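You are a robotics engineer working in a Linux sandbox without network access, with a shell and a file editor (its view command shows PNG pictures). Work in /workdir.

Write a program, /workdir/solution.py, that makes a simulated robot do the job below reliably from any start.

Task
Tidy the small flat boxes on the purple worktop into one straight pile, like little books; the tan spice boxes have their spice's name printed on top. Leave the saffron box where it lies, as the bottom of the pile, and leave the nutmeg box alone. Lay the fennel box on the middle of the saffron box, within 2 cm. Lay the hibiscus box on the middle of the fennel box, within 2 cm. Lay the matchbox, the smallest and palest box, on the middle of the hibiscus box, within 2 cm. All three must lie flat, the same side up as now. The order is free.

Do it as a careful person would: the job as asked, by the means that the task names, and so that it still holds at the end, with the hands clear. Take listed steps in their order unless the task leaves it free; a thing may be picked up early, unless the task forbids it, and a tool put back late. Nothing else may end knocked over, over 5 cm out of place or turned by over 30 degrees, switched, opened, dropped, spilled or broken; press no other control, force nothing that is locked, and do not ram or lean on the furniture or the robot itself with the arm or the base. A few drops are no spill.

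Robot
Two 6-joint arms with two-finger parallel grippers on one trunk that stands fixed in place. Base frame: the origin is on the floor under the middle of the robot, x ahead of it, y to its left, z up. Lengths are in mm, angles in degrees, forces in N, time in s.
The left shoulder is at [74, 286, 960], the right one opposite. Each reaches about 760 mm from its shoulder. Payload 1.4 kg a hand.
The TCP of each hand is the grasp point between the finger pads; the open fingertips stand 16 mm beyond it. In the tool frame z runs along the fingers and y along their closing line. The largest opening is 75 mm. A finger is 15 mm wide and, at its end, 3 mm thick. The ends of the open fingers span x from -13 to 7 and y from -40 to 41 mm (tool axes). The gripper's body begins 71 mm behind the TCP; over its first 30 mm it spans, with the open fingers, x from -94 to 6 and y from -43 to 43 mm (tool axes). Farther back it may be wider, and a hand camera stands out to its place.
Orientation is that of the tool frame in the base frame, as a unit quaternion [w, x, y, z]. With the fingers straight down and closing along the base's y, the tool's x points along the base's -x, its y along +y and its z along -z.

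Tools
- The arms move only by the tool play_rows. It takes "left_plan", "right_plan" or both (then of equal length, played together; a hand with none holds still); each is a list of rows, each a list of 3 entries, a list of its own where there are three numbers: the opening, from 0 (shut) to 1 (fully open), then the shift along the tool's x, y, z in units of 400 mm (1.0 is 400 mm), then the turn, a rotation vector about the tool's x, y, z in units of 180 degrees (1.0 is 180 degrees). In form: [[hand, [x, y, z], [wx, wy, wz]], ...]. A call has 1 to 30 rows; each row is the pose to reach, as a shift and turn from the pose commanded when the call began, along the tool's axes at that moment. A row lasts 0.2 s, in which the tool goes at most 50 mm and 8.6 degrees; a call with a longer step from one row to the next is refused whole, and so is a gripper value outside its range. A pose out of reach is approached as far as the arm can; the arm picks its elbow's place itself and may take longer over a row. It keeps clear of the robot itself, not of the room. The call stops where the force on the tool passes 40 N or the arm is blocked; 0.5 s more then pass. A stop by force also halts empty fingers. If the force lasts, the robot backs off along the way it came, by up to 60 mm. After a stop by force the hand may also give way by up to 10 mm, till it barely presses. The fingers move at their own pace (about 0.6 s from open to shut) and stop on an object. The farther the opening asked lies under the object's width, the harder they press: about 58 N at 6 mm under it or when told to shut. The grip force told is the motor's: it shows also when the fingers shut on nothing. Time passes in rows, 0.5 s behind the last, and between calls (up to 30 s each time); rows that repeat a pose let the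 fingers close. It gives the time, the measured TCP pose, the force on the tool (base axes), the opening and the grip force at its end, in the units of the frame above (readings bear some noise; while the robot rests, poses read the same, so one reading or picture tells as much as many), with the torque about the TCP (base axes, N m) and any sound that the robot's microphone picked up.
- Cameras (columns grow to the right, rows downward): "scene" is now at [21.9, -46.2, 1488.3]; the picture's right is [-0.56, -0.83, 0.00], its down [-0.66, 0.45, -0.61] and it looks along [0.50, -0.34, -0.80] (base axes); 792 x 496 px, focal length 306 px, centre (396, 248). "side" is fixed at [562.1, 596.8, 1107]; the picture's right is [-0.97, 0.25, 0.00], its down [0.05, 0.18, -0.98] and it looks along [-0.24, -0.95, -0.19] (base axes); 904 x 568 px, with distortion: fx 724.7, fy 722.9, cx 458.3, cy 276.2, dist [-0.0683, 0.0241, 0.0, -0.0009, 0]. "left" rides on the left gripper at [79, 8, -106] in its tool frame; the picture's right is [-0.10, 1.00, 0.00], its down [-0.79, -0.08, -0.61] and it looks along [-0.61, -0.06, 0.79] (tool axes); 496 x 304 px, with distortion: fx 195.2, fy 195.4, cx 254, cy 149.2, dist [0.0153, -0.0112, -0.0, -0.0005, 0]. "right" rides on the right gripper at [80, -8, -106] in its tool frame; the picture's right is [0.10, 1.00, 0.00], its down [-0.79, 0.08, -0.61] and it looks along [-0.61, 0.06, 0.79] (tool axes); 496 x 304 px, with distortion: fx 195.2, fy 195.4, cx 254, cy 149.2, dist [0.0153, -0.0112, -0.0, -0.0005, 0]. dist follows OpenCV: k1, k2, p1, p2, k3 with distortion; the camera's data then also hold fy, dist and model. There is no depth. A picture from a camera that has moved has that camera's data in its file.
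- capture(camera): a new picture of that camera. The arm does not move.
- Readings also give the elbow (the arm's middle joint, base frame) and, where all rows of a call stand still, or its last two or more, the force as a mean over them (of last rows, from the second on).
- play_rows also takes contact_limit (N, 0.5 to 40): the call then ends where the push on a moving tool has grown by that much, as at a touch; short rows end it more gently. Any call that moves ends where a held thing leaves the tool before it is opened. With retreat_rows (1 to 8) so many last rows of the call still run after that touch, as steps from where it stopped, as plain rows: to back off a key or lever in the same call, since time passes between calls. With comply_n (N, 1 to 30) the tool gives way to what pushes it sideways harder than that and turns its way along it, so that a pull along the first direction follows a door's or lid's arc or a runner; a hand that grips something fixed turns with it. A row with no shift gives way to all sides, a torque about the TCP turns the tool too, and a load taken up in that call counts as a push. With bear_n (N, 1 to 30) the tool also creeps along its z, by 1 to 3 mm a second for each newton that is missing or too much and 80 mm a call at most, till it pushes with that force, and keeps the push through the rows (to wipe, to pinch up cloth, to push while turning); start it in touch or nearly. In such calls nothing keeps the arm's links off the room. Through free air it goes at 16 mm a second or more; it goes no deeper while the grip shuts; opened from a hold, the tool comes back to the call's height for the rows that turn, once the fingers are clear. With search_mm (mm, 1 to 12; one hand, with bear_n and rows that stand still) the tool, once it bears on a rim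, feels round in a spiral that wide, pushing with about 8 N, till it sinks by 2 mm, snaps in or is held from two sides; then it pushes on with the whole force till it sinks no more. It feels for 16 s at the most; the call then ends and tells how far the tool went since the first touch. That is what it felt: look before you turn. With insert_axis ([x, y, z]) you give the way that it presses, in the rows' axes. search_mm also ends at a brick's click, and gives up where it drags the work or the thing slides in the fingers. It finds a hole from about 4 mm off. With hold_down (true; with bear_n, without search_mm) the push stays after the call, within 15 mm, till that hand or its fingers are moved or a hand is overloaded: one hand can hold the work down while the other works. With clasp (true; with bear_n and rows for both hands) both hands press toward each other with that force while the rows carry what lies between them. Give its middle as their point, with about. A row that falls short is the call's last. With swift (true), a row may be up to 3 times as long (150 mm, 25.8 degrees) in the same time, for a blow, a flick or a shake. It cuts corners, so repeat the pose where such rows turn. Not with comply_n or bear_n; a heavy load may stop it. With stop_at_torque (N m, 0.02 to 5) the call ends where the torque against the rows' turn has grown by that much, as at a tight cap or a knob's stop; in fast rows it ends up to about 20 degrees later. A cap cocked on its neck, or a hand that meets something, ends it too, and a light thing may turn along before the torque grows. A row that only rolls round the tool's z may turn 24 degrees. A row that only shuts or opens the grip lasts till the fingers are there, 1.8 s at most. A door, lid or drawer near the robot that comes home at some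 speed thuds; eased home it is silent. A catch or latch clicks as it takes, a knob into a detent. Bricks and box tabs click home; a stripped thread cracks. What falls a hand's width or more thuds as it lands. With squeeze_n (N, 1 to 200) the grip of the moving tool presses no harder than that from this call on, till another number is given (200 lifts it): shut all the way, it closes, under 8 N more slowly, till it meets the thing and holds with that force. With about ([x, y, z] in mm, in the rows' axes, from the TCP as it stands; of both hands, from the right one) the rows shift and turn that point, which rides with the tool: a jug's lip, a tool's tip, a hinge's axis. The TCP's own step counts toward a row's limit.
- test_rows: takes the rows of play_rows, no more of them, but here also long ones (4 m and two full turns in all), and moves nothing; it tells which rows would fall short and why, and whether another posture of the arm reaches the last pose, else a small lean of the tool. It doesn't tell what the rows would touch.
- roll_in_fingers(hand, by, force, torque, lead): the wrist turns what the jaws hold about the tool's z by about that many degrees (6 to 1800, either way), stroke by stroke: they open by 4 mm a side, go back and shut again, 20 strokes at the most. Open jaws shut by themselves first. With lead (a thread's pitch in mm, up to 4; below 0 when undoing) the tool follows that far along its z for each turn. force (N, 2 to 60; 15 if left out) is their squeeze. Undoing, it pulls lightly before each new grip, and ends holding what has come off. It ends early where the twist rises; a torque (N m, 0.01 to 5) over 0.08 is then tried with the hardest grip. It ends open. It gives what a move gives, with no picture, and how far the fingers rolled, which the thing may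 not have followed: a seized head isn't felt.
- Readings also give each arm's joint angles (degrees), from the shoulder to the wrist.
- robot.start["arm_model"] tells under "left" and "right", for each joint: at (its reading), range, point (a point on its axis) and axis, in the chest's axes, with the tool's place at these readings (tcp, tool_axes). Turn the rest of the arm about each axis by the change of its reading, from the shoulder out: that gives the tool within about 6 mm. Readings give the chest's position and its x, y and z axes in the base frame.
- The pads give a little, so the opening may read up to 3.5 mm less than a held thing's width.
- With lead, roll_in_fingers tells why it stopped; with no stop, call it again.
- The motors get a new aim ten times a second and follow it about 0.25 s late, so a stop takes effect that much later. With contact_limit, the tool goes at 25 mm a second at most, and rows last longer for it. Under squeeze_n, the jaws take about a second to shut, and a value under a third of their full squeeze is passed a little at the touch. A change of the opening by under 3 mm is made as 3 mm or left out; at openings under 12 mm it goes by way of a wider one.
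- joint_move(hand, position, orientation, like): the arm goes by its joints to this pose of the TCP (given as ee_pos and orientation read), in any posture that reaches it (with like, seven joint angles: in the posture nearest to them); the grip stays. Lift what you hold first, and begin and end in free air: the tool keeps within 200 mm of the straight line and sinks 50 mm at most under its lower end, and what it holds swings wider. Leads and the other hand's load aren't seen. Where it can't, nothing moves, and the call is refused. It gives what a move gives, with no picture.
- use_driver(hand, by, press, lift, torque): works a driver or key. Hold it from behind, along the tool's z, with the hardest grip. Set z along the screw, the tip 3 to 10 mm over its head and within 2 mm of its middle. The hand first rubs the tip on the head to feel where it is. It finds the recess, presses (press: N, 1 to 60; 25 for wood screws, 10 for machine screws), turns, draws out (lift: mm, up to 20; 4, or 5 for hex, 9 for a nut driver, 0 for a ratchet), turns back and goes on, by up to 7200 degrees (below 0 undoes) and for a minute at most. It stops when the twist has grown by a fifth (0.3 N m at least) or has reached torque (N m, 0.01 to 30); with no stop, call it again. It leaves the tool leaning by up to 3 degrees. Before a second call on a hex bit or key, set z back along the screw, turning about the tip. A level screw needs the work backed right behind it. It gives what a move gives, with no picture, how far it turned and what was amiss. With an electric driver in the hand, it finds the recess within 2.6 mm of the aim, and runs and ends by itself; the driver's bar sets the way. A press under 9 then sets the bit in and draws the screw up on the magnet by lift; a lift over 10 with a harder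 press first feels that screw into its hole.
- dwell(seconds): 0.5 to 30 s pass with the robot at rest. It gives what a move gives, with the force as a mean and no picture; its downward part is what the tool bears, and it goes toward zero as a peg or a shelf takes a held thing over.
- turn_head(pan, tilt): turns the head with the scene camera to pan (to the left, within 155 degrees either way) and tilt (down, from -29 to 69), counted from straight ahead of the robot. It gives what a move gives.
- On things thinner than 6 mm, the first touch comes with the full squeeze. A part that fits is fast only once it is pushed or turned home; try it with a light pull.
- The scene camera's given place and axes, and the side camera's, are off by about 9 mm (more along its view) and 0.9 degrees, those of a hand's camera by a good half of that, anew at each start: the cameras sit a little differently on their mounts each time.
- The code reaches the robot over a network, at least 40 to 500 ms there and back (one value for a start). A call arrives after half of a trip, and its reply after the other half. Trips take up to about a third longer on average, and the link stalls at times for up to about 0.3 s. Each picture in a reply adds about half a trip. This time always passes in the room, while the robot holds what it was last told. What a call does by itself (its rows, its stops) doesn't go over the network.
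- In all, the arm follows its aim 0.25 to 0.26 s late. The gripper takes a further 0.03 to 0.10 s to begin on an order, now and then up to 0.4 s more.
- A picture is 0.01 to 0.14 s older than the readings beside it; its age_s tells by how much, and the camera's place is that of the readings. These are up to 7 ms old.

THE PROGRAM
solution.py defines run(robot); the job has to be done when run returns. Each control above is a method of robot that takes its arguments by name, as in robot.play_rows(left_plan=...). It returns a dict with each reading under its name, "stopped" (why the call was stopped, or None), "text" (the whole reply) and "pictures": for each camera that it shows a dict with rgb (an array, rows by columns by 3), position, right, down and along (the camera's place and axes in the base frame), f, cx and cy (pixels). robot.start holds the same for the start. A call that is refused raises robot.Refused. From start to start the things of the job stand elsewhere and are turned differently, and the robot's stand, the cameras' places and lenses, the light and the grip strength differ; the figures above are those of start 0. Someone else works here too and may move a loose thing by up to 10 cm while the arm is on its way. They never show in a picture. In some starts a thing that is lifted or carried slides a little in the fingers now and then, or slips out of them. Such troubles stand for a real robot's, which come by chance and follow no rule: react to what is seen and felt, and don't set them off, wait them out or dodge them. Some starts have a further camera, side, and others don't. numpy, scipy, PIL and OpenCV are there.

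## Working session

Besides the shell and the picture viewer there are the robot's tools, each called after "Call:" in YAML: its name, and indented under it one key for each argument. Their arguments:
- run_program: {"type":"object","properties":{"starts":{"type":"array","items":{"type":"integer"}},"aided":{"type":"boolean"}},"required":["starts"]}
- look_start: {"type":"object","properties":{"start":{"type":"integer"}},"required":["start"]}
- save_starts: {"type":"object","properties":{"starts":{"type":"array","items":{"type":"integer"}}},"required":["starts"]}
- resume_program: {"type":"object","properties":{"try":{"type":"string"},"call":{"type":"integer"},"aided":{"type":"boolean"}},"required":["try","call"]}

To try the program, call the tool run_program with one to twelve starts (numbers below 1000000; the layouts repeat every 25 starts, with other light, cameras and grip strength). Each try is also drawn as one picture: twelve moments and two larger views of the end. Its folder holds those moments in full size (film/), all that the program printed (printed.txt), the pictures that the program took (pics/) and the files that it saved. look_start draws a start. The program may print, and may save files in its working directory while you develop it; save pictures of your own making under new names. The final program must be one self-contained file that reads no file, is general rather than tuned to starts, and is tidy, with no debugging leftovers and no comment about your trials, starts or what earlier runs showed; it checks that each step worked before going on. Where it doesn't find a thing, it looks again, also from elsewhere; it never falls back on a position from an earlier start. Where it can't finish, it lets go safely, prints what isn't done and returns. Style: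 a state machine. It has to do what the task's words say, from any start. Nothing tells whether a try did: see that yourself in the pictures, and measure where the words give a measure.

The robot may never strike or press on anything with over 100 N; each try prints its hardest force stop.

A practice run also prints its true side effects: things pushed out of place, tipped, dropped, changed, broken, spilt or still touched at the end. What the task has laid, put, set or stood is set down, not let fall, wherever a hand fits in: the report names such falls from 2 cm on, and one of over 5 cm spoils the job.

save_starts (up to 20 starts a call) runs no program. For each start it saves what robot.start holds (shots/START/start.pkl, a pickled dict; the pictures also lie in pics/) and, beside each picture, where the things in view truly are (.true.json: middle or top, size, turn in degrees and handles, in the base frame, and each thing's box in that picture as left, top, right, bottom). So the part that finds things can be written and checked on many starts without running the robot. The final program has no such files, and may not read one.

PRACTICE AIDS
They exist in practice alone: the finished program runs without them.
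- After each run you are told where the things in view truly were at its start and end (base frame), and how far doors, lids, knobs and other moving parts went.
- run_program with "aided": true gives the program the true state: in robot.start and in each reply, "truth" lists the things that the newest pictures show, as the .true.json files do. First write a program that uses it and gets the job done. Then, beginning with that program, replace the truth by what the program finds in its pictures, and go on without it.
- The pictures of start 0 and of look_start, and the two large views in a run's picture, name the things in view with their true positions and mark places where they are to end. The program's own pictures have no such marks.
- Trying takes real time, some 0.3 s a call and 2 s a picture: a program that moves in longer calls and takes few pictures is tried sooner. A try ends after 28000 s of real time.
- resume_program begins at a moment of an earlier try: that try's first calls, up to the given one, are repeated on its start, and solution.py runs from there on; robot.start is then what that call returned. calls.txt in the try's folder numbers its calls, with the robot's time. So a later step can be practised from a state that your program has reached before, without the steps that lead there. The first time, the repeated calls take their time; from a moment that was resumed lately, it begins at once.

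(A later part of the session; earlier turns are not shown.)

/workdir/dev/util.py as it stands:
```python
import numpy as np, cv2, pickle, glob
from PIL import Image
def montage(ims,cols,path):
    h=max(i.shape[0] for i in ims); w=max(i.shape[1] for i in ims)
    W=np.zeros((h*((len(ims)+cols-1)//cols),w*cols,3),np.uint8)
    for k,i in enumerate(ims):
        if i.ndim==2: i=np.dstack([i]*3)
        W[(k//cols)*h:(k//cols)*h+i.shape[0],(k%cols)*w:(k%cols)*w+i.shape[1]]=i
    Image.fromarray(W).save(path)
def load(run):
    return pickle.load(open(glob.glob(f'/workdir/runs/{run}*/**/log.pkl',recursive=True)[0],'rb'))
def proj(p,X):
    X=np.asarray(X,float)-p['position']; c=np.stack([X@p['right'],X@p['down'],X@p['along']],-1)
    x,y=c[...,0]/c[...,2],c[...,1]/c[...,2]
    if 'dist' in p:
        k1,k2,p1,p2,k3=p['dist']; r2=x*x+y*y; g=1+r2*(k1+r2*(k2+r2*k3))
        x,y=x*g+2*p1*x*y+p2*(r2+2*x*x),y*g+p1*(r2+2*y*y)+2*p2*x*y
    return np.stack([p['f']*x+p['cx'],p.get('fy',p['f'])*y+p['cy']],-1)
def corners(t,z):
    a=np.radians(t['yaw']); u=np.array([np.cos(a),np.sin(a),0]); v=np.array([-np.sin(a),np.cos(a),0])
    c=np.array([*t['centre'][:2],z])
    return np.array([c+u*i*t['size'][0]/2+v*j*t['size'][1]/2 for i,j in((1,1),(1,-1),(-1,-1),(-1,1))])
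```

```bash
cd /workdir/dev; cat parts/e_job.py; cat dbg_tail.py; cat brief.sh; cat show.py
```

```text
# ----------------------------------------------------------------------------------------- the job

HEAD_POSES = ((0, 52), (0, 62), (20, 50), (-20, 50))         # pan and tilt
SWEEP = [(x, y) for y in (360, 120, -120, -360) for x in (400, 540)]
ANY_TURN = range(0, 180, 5)
SQUEEZE = 20.0                           # N
MOST_APPROACHES, MOST_SETBACKS, MOST_LOOKOUTS = 40, 12, 3


class State(Enum):
    SURVEY = auto()                      # park the arms and find the boxes with the head camera
    CHOOSE = auto()                      # check how the pile lies and plan the next move
    SEARCH = auto()                      # look for a missing box with the hand cameras
    APPROACH = auto()                    # hover over the box and measure it with the hand camera
    GRIP = auto()
    LIFT = auto()
    CARRY = auto()
    AIM = auto()                         # measure the pile and the load in one picture
    SET_DOWN = auto()
    RELEASE = auto()
    RECOVER = auto()
    GIVE_UP = auto()
    DONE = auto()


class Job:
    """The state machine: each state is the method of its name, which gives the next state."""

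    def __init__(self, robot):
        self.robot = robot
        self.arms = [Arm(robot, side) for side in SIDES]
        self.overview = self.plan = self.view = None
        self.boxes = {}                  # the boxes by name, as last seen
        self.lies_on = {}                # the name of each piled box's support
        self.sighted = set()             # the boxes seen since the last move
        self.missing = None              # the name of the box to search for
        self.task = None                 # the names of the box to move and of its support
        self.lookouts = []               # from where the support has been looked for with this load
        self.detours = dict.fromkeys(PILE, 0)
        self.piled = 0                   # how many boxes are known to lie right on the saffron box
        self.approaches = self.setbacks = 0

    def run(self):
        state = State.SURVEY
        while state is not State.DONE:
            try:
                state = getattr(self, state.name.lower())()
            except Exception as trouble:             # whatever it is, a load has to be put down safely
                print(f"{state.name}: {trouble}")
                self.setbacks += 1
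                state = State.RECOVER if self.setbacks <= MOST_SETBACKS else State.GIVE_UP

    # What is known of the boxes.

    def under(self, name):
        """The names of the boxes under this one, from the top down."""
        return [self.lies_on[name]] + self.under(self.lies_on[name]) if name in self.lies_on else []

    def uncovered(self, names):
        return [name for name in names if name not in self.lies_on.values()]

    def topmost(self, name):
        return next(top for top in self.uncovered(NAMES) if top == name or name in self.under(top))

    def other_boxes(self):
        return [box for box in self.boxes.values() if box.name != self.plan.box.name]

    def take_in(self, overview):
        """Bring the places of the boxes, and which lies on which, in line with the head's picture."""
        def lies_at(name, place, level):
            return name in overview.boxes and overview.at_level(overview.boxes[name], level).apart(place) < 40

        def stays(name):
            return lies_at(name, self.boxes[name], len(self.under(name)))

        covered = {name for name in self.lies_on.values() if name in overview.boxes and stays(self.topmost(name))
                   and (stays(name) or overview.boxes[name].score < 0.8)}
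        self.sighted = set(overview.boxes) - covered
        self.lies_on = {name: lower for name, lower in self.lies_on.items() if lower not in self.sighted}
        for name in PILE[1:]:            # a box that has slipped may have fallen on another
            for lower in self.uncovered(sorted(set(self.boxes) - self.sighted)):
                if name in self.sighted and lies_at(name, self.boxes[lower], len(self.under(lower)) + 1):
                    self.lies_on.setdefault(name, lower)
        for name in sorted(self.sighted):
            self.boxes[name] = overview.at_level(overview.boxes[name], len(self.under(name)))

    def note_flat(self, seen):
        """Note where a hand camera has found a box, taking it to lie flat at its known level."""
        self.boxes[seen.name] = flat_box(seen.name, seen.position, len(self.under(seen.name)), seen.yaw)
        self.sighted.add(seen.name)
        return self.boxes[seen.name]

    def lies_right(self, name):
        """Measure in the head's picture how the pile's top lies on the rest; a second try may be less neat."""
        top, under = self.boxes[name], self.under(name)
        others = [box for box in self.boxes.values() if box.name not in [name] + under]
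        hidden, misfit = self.overview.fit_under(top, [self.boxes[lower] for lower in under], others)
        self.boxes.update(zip(under, hidden))
        print(f"The {name} lies {top.apart(hidden[0]):.0f} mm from the middle of the {under[0]}.")
        leeway = 1.5 * min(self.detours[name], 2)
        return top.apart(hidden[0]) < 14 + leeway and misfit < 14 + 2 * leeway

    # Steps that several states share.

    def replan(self):
        name, support = self.task
        self.plan = plan_move(self.arms, self.boxes[name], self.boxes.get(support), self.boxes.values(),
                              self.overview.worktop, detour_cost=4 * (1 + self.detours[name]) ** 2)

    def hover(self, arm, pose):
        """Bring one hand there, with the other out of its way, and look."""
        for other in self.arms:
            if other is not arm:
                other.park()
        arm.travel(pose, self.boxes.values())
        return arm.look(calibrate=True)

    def locate(self, view, box, radius):
        """Find the box with the hand camera, and learn from it where the hand truly is."""
        arm = self.plan.arm
        expected = arm.hand.inverse @ box
        seen = find_box(view, expected, radius)
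        if not seen:
            return None
        if seen.axes[:, 0] @ expected.axes[:, 0] < 0:
            seen = seen.reversed
        measured = arm.hand @ seen
        if angle_between(measured.axes, box.axes) > 10 or abs(measured.position[2] - box.position[2]) > 24:
            return measured              # it is the box that lies otherwise than was thought
        arm.correct(box @ seen.inverse)
        return box

    def steer(self, height, sideways, upward):
        """Bring the hand to that height over the planned grip, within the two tolerances."""
        arm, box, goal = self.plan.arm, self.plan.box, self.plan.pick.raised(height)
        for _ in range(5):
            arm.move_to(goal)
            if self.locate(arm.look(), box, 15) is not box:
                raise Setback(f"the {box.name} is no longer where it was")
            miss = arm.hand.points(FINGERTIP[None])[0] - goal.points(FINGERTIP[None])[0]
            if (abs(miss @ goal.axes[:, 1]) < sideways and -3.5 < miss[2] < upward and np.linalg.norm(miss) < 7
                    and abs(wrap(arm.hand.yaw - goal.yaw)) < 3):
                return
            if arm.reading.position[2] > arm.aim.position[2] + 15:
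                break
        raise Setback(f"the fingers do not get round the {box.name}")

    def gripping(self):
        return self.plan.arm.opening == 0 and abs(self.plan.arm.width - self.plan.width) < 7

    def check_load(self):
        if not self.gripping():
            raise Setback(f"the {self.plan.box.name} is no longer in the grip")
        self.view = self.plan.arm.look()

    def place_pose(self):
        plan = self.plan
        poses, costs = place_poses(plan.arm, plan.goal, plan.arm.held.inverse[None], plan.width, self.other_boxes())
        if costs[0] >= BEYOND:
            raise Setback(f"the place for the {plan.box.name} is out of reach with this grip")
        return poses[0]

    # The states.

    def survey(self):
        self.plan, overviews = None, []
        for arm in self.arms:
            arm.park()
        for pan, tilt in HEAD_POSES:
            self.robot.turn_head(pan=pan, tilt=tilt)
            overviews.append(Overview(self.robot.capture(camera="scene")["pictures"]["scene"]))
            if set(self.uncovered(NAMES)) <= set(overviews[-1].boxes):
                break
        self.overview = max(overviews, key=lambda overview: len(overview.boxes))
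        self.take_in(self.overview)
        return State.CHOOSE

    def choose(self):
        self.piled = max(k for k, name in enumerate(PILE) if self.under(name)[::-1] == list(PILE[:k]))
        needed = PILE[self.piled:self.piled + 2]
        for name in needed:
            self.missing = self.topmost(name)
            if self.missing not in self.sighted:
                return State.SEARCH
        blockers = [self.topmost(name) for name in needed if self.topmost(name) != name]
        if blockers:
            self.task = blockers[0], None
        elif self.piled and not self.lies_right(needed[0]):
            print(f"The {needed[0]} is laid anew.")
            self.piled -= 1
            self.task = needed[0], None
        elif len(needed) == 1:
            print("The pile is done.")
            return State.DONE
        else:
            self.task = needed[1], needed[0]
        self.replan()
        return State.APPROACH

    def search(self):
        name, level = self.missing, len(self.under(self.missing))
        last_place = [self.boxes[name].position[:2]] if name in self.boxes else []
        for x, y in last_place + SWEEP:
            spot = flat_box(name, np.array([x, y, 0.0]), level, 0)
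            arm = min(self.arms, key=lambda arm: abs(arm.base[1] - y))
            outward = turn("z", bearing(spot.position - arm.base))
            view = self.hover(arm, Pose(np.array([x, y, WORKTOP_Z + 130]), outward @ FINGERS_DOWN))
            seen = find_box(view, arm.hand.inverse @ spot, 170, ANY_TURN)
            if seen and seen.score > 0.85:
                self.note_flat(arm.hand @ seen)
                return State.CHOOSE
        raise Setback(f"the {name} is not to be seen")

    def approach(self):
        self.approaches += 1
        if self.approaches > MOST_APPROACHES:
            return State.GIVE_UP
        arm, name, hovered = self.plan.arm, self.plan.box.name, self.plan.pick
        view = self.hover(arm, hovered.raised(55))
        box = self.locate(view, self.boxes[name], 55)
        if not box or np.linalg.norm(arm.correction.position) > 40:
            raise Setback(f"the {name} is not where it was seen")
        self.boxes[name] = box
        self.replan()
        if self.plan.arm is not arm or angle_between(self.plan.pick.axes, hovered.axes) > 20:
            return State.APPROACH
        if self.plan.cost >= BEYOND:
            raise Setback(f"no grip brings the {name} to the pile")
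        return State.GRIP

    def grip(self):
        arm, box = self.plan.arm, self.plan.box
        arm.set_opening(self.plan.width + PLAY)
        arm.move_to(self.plan.pick.raised(35), 2 * SLOW)
        self.steer(height=2 * box.half[2] + 4, sideways=2.0, upward=4.0)
        self.steer(height=0.0, sideways=5.0, upward=1.8)
        if box.is_raised:
            arm.slacken()                # or the hand may sink as the fingers shut
        arm.set_opening(0.0, squeeze_n=SQUEEZE)
        if not self.gripping():
            raise Setback(f"the fingers have not closed on the {box.name}")
        arm.held, self.lookouts = arm.hand.inverse @ box, []
        return State.LIFT

    def lift(self):
        self.plan.arm.rise(30)
        self.check_load()
        return State.CARRY

    def carry(self):
        arm, support, place = self.plan.arm, self.plan.support, self.place_pose()
        if not support:
            arm.travel(place.raised(25), self.other_boxes())
            return State.SET_DOWN
        if len(self.lookouts) == MOST_LOOKOUTS:
            raise Setback(f"the {support.name} is not where it was seen")
        self.lookouts.append(lookout(arm, self.view, place, support, self.other_boxes(), self.lookouts))
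        arm.travel(self.lookouts[-1], self.other_boxes())
        return State.AIM

    def aim(self):
        arm, support = self.plan.arm, self.plan.support
        self.check_load()
        height = arm.hand.position[2]
        if self.locate(self.view, support, 45) is support:
            arm.correct(arm.hand.raised(min(height + 6 - arm.hand.position[2], 0)))      # rather stay too high
            arm.travel(self.place_pose().raised(22), self.other_boxes())
            return State.SET_DOWN
        seen = find_box(self.view, arm.hand.inverse @ support, 130, ANY_TURN)
        if seen:
            support = self.note_flat(arm.hand @ seen)
            self.plan = replace(self.plan, support=support, goal=box_on(arm.held.name, support))
        return State.CARRY

    def set_down(self):
        arm = self.plan.arm
        self.check_load()
        place = self.place_pose()
        for height in (14, 10, 8):
            arm.move_to(place.raised(height))
            if arm.hand.apart(place) < 1.5 and arm.hand.position[2] < place.position[2] + 14:
                break
        if not arm.touch(place):
            raise Setback(f"the {arm.held.name} does not come to rest where it should")
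        return State.RELEASE

    def release(self):
        arm, support, goal = self.plan.arm, self.plan.support, self.plan.goal
        arm.set_opening(self.plan.width + PLAY)
        if arm.width < self.plan.width + PLAY / 2:
            raise Setback("the fingers have not opened")
        arm.held, self.boxes[goal.name] = None, goal
        if support:
            self.lies_on[goal.name] = support.name
        elif goal is not self.plan.box:
            self.lies_on.pop(goal.name, None)
            self.detours[goal.name] += 1
        arm.rise(45)
        arm.set_opening(FULL_OPENING)
        return State.SURVEY

    def recover(self):
        """Put a load back where it came from, or else draw the empty hand back; then look anew."""
        if not self.plan:
            return State.SURVEY
        arm = self.plan.arm
        arm.set_opening(arm.opening)
        arm.shunned.append(arm.hand)
        if arm.held and self.gripping():
            if self.plan.goal is self.plan.box:
                arm.lower_load()
                return State.RELEASE
            self.plan = replace(self.plan, goal=self.plan.box, support=None)
            arm.rise(15)
            return State.CARRY
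        arm.withdraw()
        arm.correction = replace(arm.correction, position=np.zeros(3))
        return State.SURVEY

    def give_up(self):
        for arm in self.arms:
            for step in (arm.lower_load, arm.withdraw, arm.park):
                try:
                    step()
                except (Setback, self.robot.Refused) as trouble:
                    print(trouble)
        for name, support in list(zip(PILE[1:], PILE))[self.piled:]:
            print(f"Not done: the {name} is not known to lie on the {support}.")
        return State.DONE


def run(robot):
    Job(robot).run()


# ======================================================================== development logging only
import pickle, time, traceback
np.set_printoptions(precision=1, suppress=True, linewidth=220)
LOG, FINDS, NOW = [], [], {"state": "", "truth": {}, "clock": 0, "pic": -1}
import builtins
TRACE = open("trace.txt", "w")
def print(*a):
    builtins.print(*a, file=TRACE)
    if str(a[0])[:1].isupper():
        builtins.print(f"[{len(LOG)}]", str(a[0])[:150])


class Logged:
    def __init__(self, robot):
        self.robot, self.start, self.Refused = robot, robot.start, robot.Refused

    def __getattr__(self, name):
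        def call(**k):
            r = getattr(self.robot, name)(**k)
            LOG.append((name, NOW["state"], dict(r), k))
            NOW["clock"] = r.get("clock", NOW["clock"])
            if name == "capture":
                NOW["pic"] = len(LOG) - 1
            for t in r.get("truth", []) or []:
                if "size" in t:
                    old = NOW["truth"].get(t["name"])
                    if old and np.linalg.norm(np.subtract(old["centre"], t["centre"])) > 1.5 and (NOW["state"] not in ("lift", "carry", "aim", "set_down") or t["name"] != NOW.get("held")):
                        print("      TRUTH", t["name"], old["centre"], "->", t["centre"], "yaw", t["yaw"], "tilt", t["tilt"])
                    NOW["truth"][t["name"]] = t
            return r
        return call


def euler(R):
    e = Rotation.from_matrix(R @ FINGERS_DOWN).as_euler("ZXY", degrees=True)
    return np.array([e[0], -e[2], e[1]])


_play = Arm.play
def play(self, poses, **o):
    try:
        _play(self, poses, **o)
    finally:
        r = LOG[-1][2]
        print(f"    {len(LOG):3} t{NOW['clock']:.0f} {self.side[0]} n{len(poses.position):2} hand", self.hand.position, euler(self.hand.axes),
              "lag", self.reading.position - self.aim.position, rotation_vector(self.reading.axes @ self.aim.axes.T),
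              "m", np.array([m.min() for m in self.margins(poses)]), "w", self.width, "F", r.get(self.side + "_contact_force"), r.get("stopped") or "")
Arm.play = play

_find = find_box
def find_box(view, near, radius, *a, **k):
    b = _find(view, near, radius, *a, **k)
    FINDS.append((NOW["pic"], NOW["state"], near.name, (near.position, near.axes), radius, b and (b.position, b.axes, b.score),
                  (view.camera.position, view.camera.axes), np.packbits(view.clear > 0)))
    if b:
        d = near.inverse @ b
        print(f"      find {near.name[:4]} pic {NOW['pic']} score {b.score:.2f} rim {b.rim:.2f} in tool", b.position, "vs expected", d.position, f"yaw {wrap(d.yaw,180):.1f} tilt {d.tilt:.1f}")
    else:
        print(f"      find {near.name[:4]} pic {NOW['pic']} NONE r={radius}")
    return b

_correct = Arm.correct
def correct(self, hand):
    _correct(self, hand)
    print("      corr", self.correction.position, rotation_vector(self.correction.axes), "hand", self.hand.position, euler(self.hand.axes),
          "mount", self.mount.position - self.nominal_mount.position)
Arm.correct = correct

_replan = Job.replan
def replan(self):
    _replan(self)
    p = self.plan
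    g = p.box.inverse @ p.pick
    NOW["held"] = p.box.name
    print(f"  PLAN {p.box.name} {p.arm.side} cost {p.cost:.1f} w {p.width} pick", p.pick.position, euler(p.pick.axes), "in box", g.position, euler(g.axes),
          "->", p.support.name if p.support else "SPOT", p.goal.position, round(float(p.goal.yaw)))
Job.replan = replan

_over = Overview.fit_under
def fit_under(self, top, hidden, others):
    h, v = _over(self, top, hidden, others)
    T = NOW["truth"]
    true = np.subtract(T[top.name]["centre"], T[h[0].name]["centre"])[:2] if top.name in T and h[0].name in T else None
    print(f"  overhang {v:.1f} offset", (top.position - h[0].position)[:2], "true", true, "support moved", (h[0].position - hidden[0].position)[:2])
    return h, v
Overview.fit_under = fit_under

def wrap_state(name):
    f = getattr(Job, name)
    def g(self):
        NOW["state"] = name
        print(f"== {name} t={NOW['clock']}")
        try:
            out = f(self)
        except Setback:
            raise
        except Exception:
            builtins.print("BUG", traceback.format_exc()[-500:])
            print(traceback.format_exc())
            raise
        if name == "survey":
            for b in self.boxes.values():
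                print("  ", b.name, b.position, round(float(b.yaw), 1), b.name in self.overview.boxes and round(self.overview.boxes[b.name].score, 2))
        return out
    setattr(Job, name, g)
for s in State:
    if s is not State.DONE:
        wrap_state(s.name.lower())


def run(robot):
    job = None
    try:
        job = Job(Logged(robot))
        job.run()
    except Exception:
        builtins.print(traceback.format_exc()[-600:])
        print(traceback.format_exc())
    finally:
        pickle.dump((robot.start, LOG, FINDS), open("log.pkl", "wb"))
        builtins.print("calls", len(LOG), "clock", NOW["clock"], "setbacks", job and job.setbacks, "detours", job and sum(job.detours.values()))
        TRACE.close()
#!/bin/bash
# brief.sh RUN [max lines]
grep -E "^[A-Z]|PLAN|overhang|TRUTH|NONE|Error|File" $(find /workdir/runs/$1 -name trace.txt) | cut -c1-210 | head -${2:-60}
import sys
from util import *
from sol import *
def overlay(L,F,k,z=1.5):
    p=list(L[k][2]['pictures'].values())[0]
    im=cv2.resize(p['rgb'],None,fx=z,fy=z,interpolation=cv2.INTER_CUBIC)
    for pic,state,name,near,rad,res,cam,clear in F:
        if pic!=k: continue
        v=View(p,Pose(*cam))
        for b,col in ((near,(0,120,255)),(res,(0,255,0))):
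            if b is None or (col[1]==120 and res): continue
            B=Box(b[0],b[1],name); u=v.project(B.points(rim_points(v,B)))
            cv2.polylines(im,[np.round(((u+.5)*z-.5)*8).astype(np.int32)],True,col,1,cv2.LINE_AA,3)
    cv2.putText(im,f'{k} {L[k][1]}',(4,im.shape[0]-8),0,.6,(255,255,0),2)
    return im
if __name__=='__main__':
    st,L,F=load(sys.argv[1])
    ks=[int(a) for a in sys.argv[2:]] or [k for k,l in enumerate(L) if l[0]=='capture' and l[1] not in('','survey')]
    z=1.5 if len(ks)<=4 else 1 if len(ks)<=12 else .75
    montage([overlay(L,F,k,z) for k in ks],2 if len(ks)<=4 else 3 if len(ks)<=12 else 4,'/tmp/a.png')
```

```bash
cd /workdir; ls runs; sed -n 200,330p runs/013_start27/trace.txt | cut -c1-260
```

```text
002_start0
003_start0
004_start11
004_start2
004_start3
004_start4
005_start0
006_start25
006_start26
006_start27
006_start28
006_start29
006_start30
006_start31
006_start32
006_start33
006_start34
006_start35
006_start37
007_start4
008_start0
008_start1
008_start4
008_start6
009_start1
009_start10
009_start14
009_start4
009_start6
009_start8
010_start0
010_start1
010_start2
010_start3
010_start4
010_start5
011_start0
011_start10
011_start11
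011_start5
011_start6
011_start7
011_start8
011_start9
012_start0
013_start25
013_start27
013_start37
013_start38
    116 t178 l n 1 hand [420.  390.8 852.6] [91.8 14.1  0.1] lag [1.2 0.2 8.3] [ 0.4 -0.5 -0.2] m [90.5 85.8] w 58.7 F [-0.1, -0.3, 4.3] 
    117 t179 l n 1 hand [419.9 390.8 849.7] [91.8 14.1 -0. ] lag [1.4 0.2 9.4] [ 0.4 -0.7 -0.3] m [92.2 85.9] w 58.7 F [0.0, -0.5, 4.7] 
    118 t180 l n 1 hand [419.8 390.6 848.5] [91.8 13.9 -0. ] lag [ 1.6 -0.1 12.2] [ 0.2 -0.7 -0.3] m [93.9 85.9] w 58.7 F [0.3, -0.6, 7.0] 
    119 t181 l n 3 hand [419.8 389.7 849.6] [91.6 13.9 -0. ] lag [ 0.  -0.9  0.1] [ 0.   0.  -0.2] m [90.2 86. ] w 58.7 F [-2.6, -0.6, -0.5] 
== release t=181.1
    120 t182 l n 1 hand [419.7 390.2 849.7] [91.6 13.9 -0. ] lag [-0.1 -0.4  0.2] [ 0.   0.  -0.2] m [90.2 86.3] w 74.6 F [-0.3, -0.8, 0.7] 
    121 t184 l n 5 hand [417.9 389.2 887.3] [91.8 13.6  0.8] lag [-1.9 -1.4 -7.2] [-0.3  0.8 -0. ] m [70.9 86.3] w 74.6 F [0.0, -1.0, -2.6] 
    122 t185 l n 2 hand [419.9 390.1 895.5] [91.7 13.8  0.1] lag [-1.7 -1.5 -6.4] [-0.5  1.   0.1] m [69.8 86.4] w 74.6 F [1.6, -0.6, -2.1] 
    123 t186 l n 1 hand [419.9 390.3 895.4] [91.7 13.8  0.1] lag [-1.7 -1.3 -6.5] [-0.5  1.   0.1] m [69.8 86.6] w 74.6 F [0.6, 0.1, -2.0] 
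== survey t=185.8
    124 t189 l n14 hand [ 253.7  441.6 1002.3] [29.7  0.4 -0.1] lag [ 2.   0.3 -4.2] [-0.4  0.6 -0.2] m [17.1 86.6] w 74.6 F [1.3, 0.1, -2.6] 
   fennel box [535.2 113.4 849. ] -34.4 0.92
   hibiscus box [407.1 371.6 833. ] -89.4 0.93
   matchbox [437.3 253.4 832. ] 159.6 0.97
   nutmeg box [592.1 217.8 833. ] -89.2 0.94
   saffron box [541.6 119.  833. ] -34.4 False
== choose t=190.4
  overhang 2.5 offset [-6.4 -3.1] true [-6. -3.] support moved [-0.  -2.5]
The fennel box lies 7 mm from the middle of the saffron box.
  PLAN hibiscus box left cost 4.3 w 60.0 pick [407.2 362.4 845.2] [90.6 35.   0. ] in box [ 9.2  0.  12.2] [180.  35.   0.] -> fennel box [535.2 113.4 865. ] -34
== approach t=190.4
    127 t197 l n15 hand [406.6 361.9 907.7] [90.7 35.  -1.1] lag [ 1.3 -0.3  3.3] [-0.4 -0.5  0. ] m [18.4 58.1] w 74.6 F [0.8, 0.4, 1.5] 
      find hibi pic 127 score 0.97 rim 0.99 in tool [ 18.  -13.3  77.2] vs expected [-19.2  14.5   0.8] yaw 0.2 tilt 4.5
      corr [-5.6 -5.1 -4.2] [-1.   5.9  0.9] hand [394.3 347.7 908.7] [90.6 30.6  0.2] mount [ 5.7 -0.3 -3.7]
  PLAN hibiscus box left cost 3.3 w 60.0 pick [407.2 362.4 845.2] [90.6 35.   0. ] in box [ 9.2  0.  12.2] [180.  35.   0.] -> fennel box [535.2 113.4 865. ] -34
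== grip t=197.1
    129 t200 l n 1 hand [393.6 348.2 909. ] [90.5 30.6  0.3] lag [ 1.1 -0.3  3.1] [-0.4 -0.4 -0.1] m [70.  58.1] w 74.6 F [0.5, 1.1, 1.4] 
    130 t201 l n 4 hand [406.6 361.2 880.3] [90.6 35.1 -0.2] lag [ 0.4 -1.4  3.2] [-0.4 -0.6 -0.1] m [72.1 58.2] w 74.6 F [-0.7, -0.4, 1.2] 
    131 t202 l n 3 hand [408.8 361.9 865.5] [90.5 35.1 -0.5] lag [ 2.  -1.9  3.6] [-0.3 -1.  -0.2] m [86.  58.8] w 74.6 F [-0.1, 0.9, 3.3] 
      find hibi pic 131 score 0.94 rim 0.70 in tool [ 9.3  2.4 32.9] vs expected [-1.5 -0.2 -0.1] yaw 0.1 tilt 0.2
      corr [-5.4 -6.6 -4. ] [-0.8  5.8  0.8] hand [409.3 360.3 865.3] [90.6 35.2 -0.7] mount [ 5.7 -0.3 -3.7]
    133 t204 l n 1 hand [406.4 363.6 864.7] [90.5 35.2  0.3] lag [ 1.5 -0.9  2.6] [-0.1 -0.9 -0.1] m [89.9 60.3] w 74.6 F [-0.1, 0.6, 0.0] 
      find hibi pic 133 score 0.94 rim 0.70 in tool [10.5 -0.5 30.4] vs expected [-0.5 -0.1  0.2] yaw -0.0 tilt 0.0
      corr [-5.3 -7.1 -4.2] [-0.9  5.8  0.8] hand [406.8 362.7 863.9] [90.6 35.2  0.2] mount [ 5.7 -0.3 -3.7]
    135 t206 l n 4 hand [408.1 363.4 848.2] [90.5 35.2  0.2] lag [ 2.7 -0.3  5. ] [ 0.  -0.7 -0. ] m [91.1 60.3] w 74.6 F [-0.3, -1.2, 2.2] 
      find hibi pic 135 score 0.91 rim 0.70 in tool [ 1.5  1.4 17.3] vs expected [-0.1 -0.1 -0.2] yaw 0.1 tilt 0.2
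      corr [-5.2 -7.2 -4. ] [-0.7  5.7  0.7] hand [408.6 362.8 848. ] [90.5 35.3 -0. ] mount [ 5.7 -0.3 -3.7]
    137 t208 l n 1 hand [406.7 363.3 845.9] [90.4 35.2  0.3] lag [2.6 0.1 5.2] [ 0.2 -0.6 -0. ] m [99.6 60.6] w 74.6 F [0.2, -0.9, 0.8] 
      find hibi pic 137 score 0.91 rim 0.66 in tool [ 0.1 -0.1 15.4] vs expected [ 0.2 -0.1 -0.3] yaw -0.1 tilt 0.0
      corr [-5.1 -7.1 -3.7] [-0.8  5.7  0.8] hand [407.2 362.9 845.6] [90.7 35.1  0.2] mount [ 5.7 -0.3 -3.7]
    139 t211 l n 1 hand [406.4 362.6 843.7] [90.5 35.1  0.3] lag [ 2.2 -0.7  2.7] [ 0.2 -0.6 -0.1] m [99.6 60.6] w 58.7 F [-0.1, -0.4, 0.8] 
== lift t=210.7
    140 t212 l n 3 hand [402.  362.5 863.8] [90.5 35.1  1.8] lag [-2.2 -0.8 -7.2] [ 0.2  0.9 -0. ] m [86.5 60.6] w 58.7 F [0.9, 0.5, -3.0] 
    141 t213 l n 3 hand [406.5 362.7 874. ] [90.6 35.1  0.6] lag [-2.1 -0.7 -6.9] [0.2 1.2 0.1] m [85.8 60.6] w 58.7 F [-2.7, 0.9, -2.8] 
      find hibi pic 141 score 0.90 rim 0.93 in tool [-2.1  0.2 14.8] vs expected [-1.3 -1.  -0.3] yaw -0.9 tilt 0.5
== carry t=213.2
    143 t220 l n26 hand [477.3  35.9 907.3] [-33.1  36.8   1. ] lag [-0.7  2.5  1.7] [ 0.1 -0.3  0.7] m [82.3 60.7] w 58.4 F [-4.4, 2.8, -0.2] 
== aim t=219.6
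      find hibi pic 143 score 0.86 rim 1.00 in tool [ 1.5  0.  20.6] vs expected [-0.5  0.1 -6.8] yaw -0.1 tilt 3.8
      find fenn pic 143 score 0.97 rim 0.52 in tool [29.4 72.5 46.6] vs expected [ -1.8 -23.5   4. ] yaw -0.6 tilt 4.4
      corr [  9.6   7.  -13. ] [3.4 4.8 1.7] hand [491.3  49.9 897.4] [-32.4  35.4   5.1] mount [ 5.7 -0.3 -3.7]
      corr [  9.6   7.  -13. ] [3.4 4.8 1.7] hand [491.3  49.9 897.4] [-32.4  35.4   5.1] mount [ 5.7 -0.3 -3.7]
    145 t223 l n 6 hand [524.5 116.8 895.9] [-34.   38.1  -0.3] lag [-2.1 -0.7 -6.9] [0.4 1.  0.2] m [128. 213.] w 58.4 F [4.1, -2.2, -0.8] 
== set_down t=222.9
      find hibi pic 145 score 0.86 rim 0.91 in tool [ 1.6  0.1 20.4] vs expected [ 0.2 -0.   0.1] yaw 0.0 tilt 0.1
    147 t224 l n 1 hand [524.1 119.4 894.3] [-33.8  39.2  -0. ] lag [-3.6 -0.5 -9. ] [0.4 1.4 0.1] m [147.4 213. ] w 58.4 F [5.7, -1.9, 0.0] 
    148 t226 l n 2 hand [527.7 119.6 893.6] [-33.7  40.4   0.3] lag [-0.9 -0.6  0.3] [0.  0.2 0.2] m [149.2 212.9] w 58.4 F [0.3, -1.4, 0.9] 
    149 t227 l n 2 hand [526.  119.9 887.4] [-33.7  40.7   0.4] lag [-0.9 -0.5  4.1] [-0.1 -0.   0.2] m [153.6 213. ] w 58.4 F [-0.2, -0.4, 2.2] 
    150 t228 l n 2 hand [527.  119.8 884.1] [-33.7  41.1   0.6] lag [ 0.6 -0.5  6.5] [-0.2 -0.5  0.1] m [157.5 213. ] w 58.4 F [-2.4, -0.9, 2.8] 
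    151 t229 l n 1 hand [528.3 118.7 884.1] [-33.7  41.7   0.7] lag [ 3.1 -1.6 10.5] [-0.4 -1.1  0.1] m [161.2 213.1] w 58.4 F [0.5, -0.2, 3.7] 
    152 t229 l n 1 hand [529.  118.7 882.3] [-33.8  42.4   0.8] lag [ 5.9 -2.4 12.7] [-0.7 -1.7  0.1] m [164.7 213.1] w 58.4 F [2.1, -0.9, 3.9] 
    153 t230 l n 1 hand [530.6 117.4 882. ] [-33.8  43.5   1.1] lag [10.1 -4.5 16.4] [-1.2 -2.7  0.1] m [168.6 213.2] w 58.4 F [2.3, -0.5, 4.9] 
    154 t232 l n 5 hand [531.2 116.8 883.7] [-33.9  43.7   1.2] lag [ 0.6 -0.6  0.7] [-0.1 -0.3 -0. ] m [164.3 213.2] w 58.4 F [2.8, -1.2, 1.0] 
== release t=232.0
    155 t233 l n 1 hand [531.1 117.  883.4] [-33.9  43.8   1.1] lag [ 0.5 -0.4  0.4] [-0.2 -0.3 -0.1] m [164.3 213.6] w 74.9 F [2.5, -1.5, 0.6] 
    156 t235 l n 5 hand [529.7 117.4 916.9] [-34.   42.4   0.7] lag [ -0.9   0.  -11.1] [ 0.3  1.  -0.2] m [145.7 213.6] w 74.9 F [0.4, -0.1, -2.4] 
    157 t236 l n 3 hand [531.2 117.6 930.4] [-34.   43.9   1.1] lag [-0.8  0.6 -9.1] [ 0.3  0.9 -0.3] m [144.8 213.6] w 74.9 F [2.6, -0.6, -0.7] 
    158 t237 l n 1 hand [531.1 117.4 930.5] [-34.   43.9   1.1] lag [-0.9  0.4 -9. ] [ 0.3  0.9 -0.3] m [144.8 213.7] w 74.9 F [1.1, -0.2, -1.8] 
== survey t=236.8
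    159 t241 l n19 hand [ 251.8  439.4 1005.5] [29.6  0.2 -0.9] lag [ 0.9 -0.2 -3.5] [-0.4  0.3 -0.7] m [ 11.6 213.8] w 74.9 F [1.5, -0.1, -1.0] 
   fennel box [535.2 113.4 849. ] -34.4 False
   hibiscus box [537.6 105.4 865. ] 145.3 0.93
   matchbox [437.1 253.1 832. ] 159.5 0.94
   nutmeg box [592.1 217.8 833. ] -89.4 0.94
   saffron box [541.6 116.5 833. ] -34.4 False
== choose t=242.4
  overhang 5.0 offset [ 3.2 -7.2] true [ 0. -7.] support moved [-0.8 -0.8]
The hibiscus box lies 8 mm from the middle of the fennel box.
The hibiscus box is laid anew.
  PLAN hibiscus box left cost 9.3 w 60.0 pick [530.  110.7 879.2] [-34.7  35.    0. ] in box [ 9.2  0.  14.2] [180.  35.   0.] -> SPOT [490.   0. 833.] 0
== approach t=242.4
    162 t249 l n19 hand [526.2 114.  938. ] [-33.6  34.8   0.6] lag [-3.   3.2  0.3] [0.1 0.2 0.5] m [ 12.5 213.1] w 74.9 F [-6.1, 2.3, -2.0] 
      find hibi pic 162 score 0.97 rim 0.79 in tool [28.7  4.3 69. ] vs expected [-1.  -5.7 -0.2] yaw -0.1 tilt 0.8
      corr [  5.7   3.8 -12.8] [2.7 4.9 1.8] hand [521.9 110.9 938. ] [-33.3  35.   -0.1] mount [ 5.7 -0.3 -3.7]
  PLAN hibiscus box left cost 7.2 w 60.0 pick [530.  110.7 879.2] [-34.7  35.    0. ] in box [ 9.2  0.  14.2] [180.  35.   0.] -> SPOT [490.   0. 833.] 0
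== grip t=249.4
    164 t252 l n 1 hand [522.4 110.6 938.4] [-33.4  35.1  -0.1] lag [-2.9  3.   0.5] [0.1 0.2 0.5] m [104.9 213.1] w 74.9 F [-3.8, 1.8, -0.7] 
    165 t253 l n 3 hand [533.  107.4 919.4] [-35.   35.7   0.2] lag [-0.  -0.3  5.7] [-0.1 -0.5  0.2] m [106.1 210. ] w 74.9 F [-2.0, 0.3, 1.9] 
    166 t255 l n 5 hand [530.6 110.7 899.7] [-34.9  35.3   0.1] lag [ 0.5 -0.4  6.2] [-0.2 -0.8  0. ] m [110. 210.] w 74.9 F [1.5, -0.7, 2.4] 
      find hibi pic 166 score 0.93 rim 0.88 in tool [14.   2.  32.2] vs expected [ 1.8 -2.6 -0. ] yaw 0.0 tilt 0.5
      corr [  5.5   0.8 -12.8] [2.4 4.6 1.8] hand [530.3 108.1 899.3] [-34.7  35.8   0. ] mount [ 5.7 -0.3 -3.7]
    168 t257 l n 4 hand [530.  109.1 879.9] [-34.7  34.7  -0.2] lag [ 0.3 -1.5  6.5] [-0.2 -0.5  0.2] m [118.9 209.5] w 74.9 F [0.0, -0.1, 0.9] 
      find hibi pic 168 score 0.90 rim 0.81 in tool [ 0.4  1.2 17.9] vs expected [-0.7  0.  -0.7] yaw 0.3 tilt 0.1
      corr [  4.9   1.3 -12.1] [2.5 4.6 1.5] hand [528.8 110.1 880. ] [-34.9  34.6  -0.1] mount [ 5.7 -0.3 -3.7]
    170 t259 l n 2 hand [528.9 110.  880.3] [-35.   34.5  -0.2] lag [ 0.1 -0.1 -0.6] [-0.   0.1 -0.1] m [122.9 209.9] w 74.9 F [2.2, -1.7, 0.9] 
    171 t261 l n 1 hand [528.8 109.5 880. ] [-35.   34.4  -0.2] lag [-0.  -0.6 -0.9] [ 0.1  0.2 -0.1] m [122.9 210.3] w 58.7 F [-3.6, 1.5, 0.1] 
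== lift t=260.7
    172 t262 l n 3 hand [525.3 110.  899.2] [-35.   33.1  -0.6] lag [ -3.5  -0.1 -11.7] [ 0.5  1.4 -0.1] m [110.8 210.3] w 58.7 F [-5.2, 2.1, -3.5] 
    173 t263 l n 3 hand [528.  110.4 908.7] [-35.1  34.4  -0.4] lag [ -4.3   0.8 -13. ] [ 0.4  1.6 -0.2] m [108.5 210.1] w 58.7 F [-0.5, -0.7, -3.1] 
      find hibi pic 173 score 0.90 rim 0.97 in tool [-1.4  0.1 18.7] vs expected [-2.2  1.7  0.4] yaw -0.3 tilt 0.4
== carry t=263.2
    175 t266 l n10 hand [483.1  -1.8 892.3] [-0.5 35.9 -1.3] lag [ 0.2 -1.4  6. ] [-0.4 -0.2 -0.5] m [ 89.5 170.4] w 58.4 F [0.5, 0.1, 1.9] 
== set_down t=266.4
      find hibi pic 175 score 0.83 rim 0.99 in tool [-0.1  0.1 21.7] vs expected [-0.6  0.  -3.2] yaw -0.9 tilt 2.2
    177 t269 l n 6 hand [477.9   1.5 862.5] [ 0.6 35.9  0.2] lag [0.5 0.5 3.6] [-0.4  0.2 -0.7] m [ 99.8 167.7] w 58.4 F [-0.7, 1.2, 1.0] 
    178 t270 l n 1 hand [476.4   0.6 859.4] [ 0.9 36.3  0.2] lag [-0.3  1.4  2.6] [-0.2  0.2 -0.7] m [110.5 166.9] w 58.4 F [-0.3, 2.7, 0.7] 
    179 t271 l n 2 hand [476.8  -0.2 851.1] [ 0.9 36.2  0.4] lag [-0.4  1.2  3.2] [ 0.   0.3 -0.6] m [111.5 166.9] w 58.4 F [-0.9, 2.0, 1.8] 
    180 t272 l n 1 hand [478.4  -1.7 851.1] [ 0.9 36.5  0.1] lag [ 1.  -0.3  7.2] [-0.3 -0.  -0.6] m [113.4 166.9] w 58.4 F [-0.1, 2.4, 2.0] 
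    181 t272 l n 1 hand [479.4  -2.8 850.8] [ 0.9 36.9 -0.3] lag [ 2.9 -2.4 10.9] [-0.7 -0.4 -0.6] m [115.7 167. ] w 58.4 F [0.4, -0.8, 4.1] 
    182 t273 l n 1 hand [481.3  -4.4 850.4] [ 1.  37.8 -0.8] lag [ 6.4 -5.7 14.5] [-1.2 -1.3 -0.5] m [119.1 167. ] w 58.4 F [3.5, -2.8, 4.8] 
    183 t275 l n 4 hand [481.6  -2.7 851.7] [ 1.2 37.7 -0.7] lag [0.3 1.7 0.3] [0.1 0.1 0.1] m [114.4 167.2] w 58.4 F [-1.6, 1.2, 0.3] 
== release t=274.8
    184 t276 l n 1 hand [481.7  -3.6 852.1] [ 1.  37.8 -0.8] lag [0.4 0.8 0.7] [-0.  0. -0.] m [114.4 168. ] w 74.9 F [-1.8, 1.0, -0.4] 
    185 t278 l n 5 hand [480.8  -2.9 885. ] [ 1.  36.9 -0.1] lag [ -0.5   1.5 -11.4] [0.7 0.9 0. ] m [ 99.2 168. ] w 74.9 F [1.1, 0.9, -2.3] 
    186 t279 l n 3 hand [482.1  -3.6 899.5] [ 1.2 37.8 -0.7] lag [-0.1  1.5 -9. ] [0.8 0.9 0.2] m [ 98.1 168.1] w 74.9 F [4.8, -5.3, -0.6] 
    187 t280 l n 1 hand [482.1  -3.6 899.3] [ 1.2 37.8 -0.7] lag [-0.1  1.5 -9.2] [0.8 0.9 0.2] m [ 98.1 168.1] w 74.9 F [1.6, -2.3, -0.7] 
== survey t=279.6
    188 t285 l n24 hand [ 253.9  440.8 1007.5] [29.8  0.7 -0.8] lag [ 3.8  2.3 -1.7] [ 0.4 -0.2 -0. ] m [ 12.1 168.1] w 74.9 F [2.4, 0.3, 0.4] 
   fennel box [536.6 112.5 849. ] -34.8 0.93
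   hibiscus box [498.5   3.7 833. ] 179.2 0.88
   matchbox [437.1 253.1 832. ] 159.7 0.95
   nutmeg box [592.  217.8 833. ] -89.4 0.94
   saffron box [540.8 115.8 833. ] -34.4 False
== choose t=286.2
  overhang 2.5 offset [-6.4 -5.6] true [-4. -4.] support moved [2.2 2.4]
The fennel box lies 9 mm from the middle of the saffron box.
  PLAN hibiscus box left cost 5.1 w 60.0 pick [489.3   3.8 845.2] [-0.8 35.   0. ] in box [ 9.2 -0.  12.2] [180.  35.   0.] -> fennel box [536.6 112.5 865. ] -35
== approach t=286.2
    191 t295 l n24 hand [485.3   1.7 908. ] [-0.9 35.  -0.8] lag [-0.2  0.2  6.1] [-0.4 -0.2 -0.2] m [ 12.8 172.5] w 74.9 F [3.7, -3.4, 1.3] 
      find hibi pic 191 score 0.97 rim 1.00 in tool [35.7 -5.4 65.5] vs expected [5.4 8.4 0.2] yaw 1.8 tilt 1.9
      corr [ 10.1   7.5 -12.2] [ 4.4  4.2 -0.2] hand [489.9   8.1 907.2] [-2.7 35.4  1.1] mount [ 5.  -2.9 -3.7]
```

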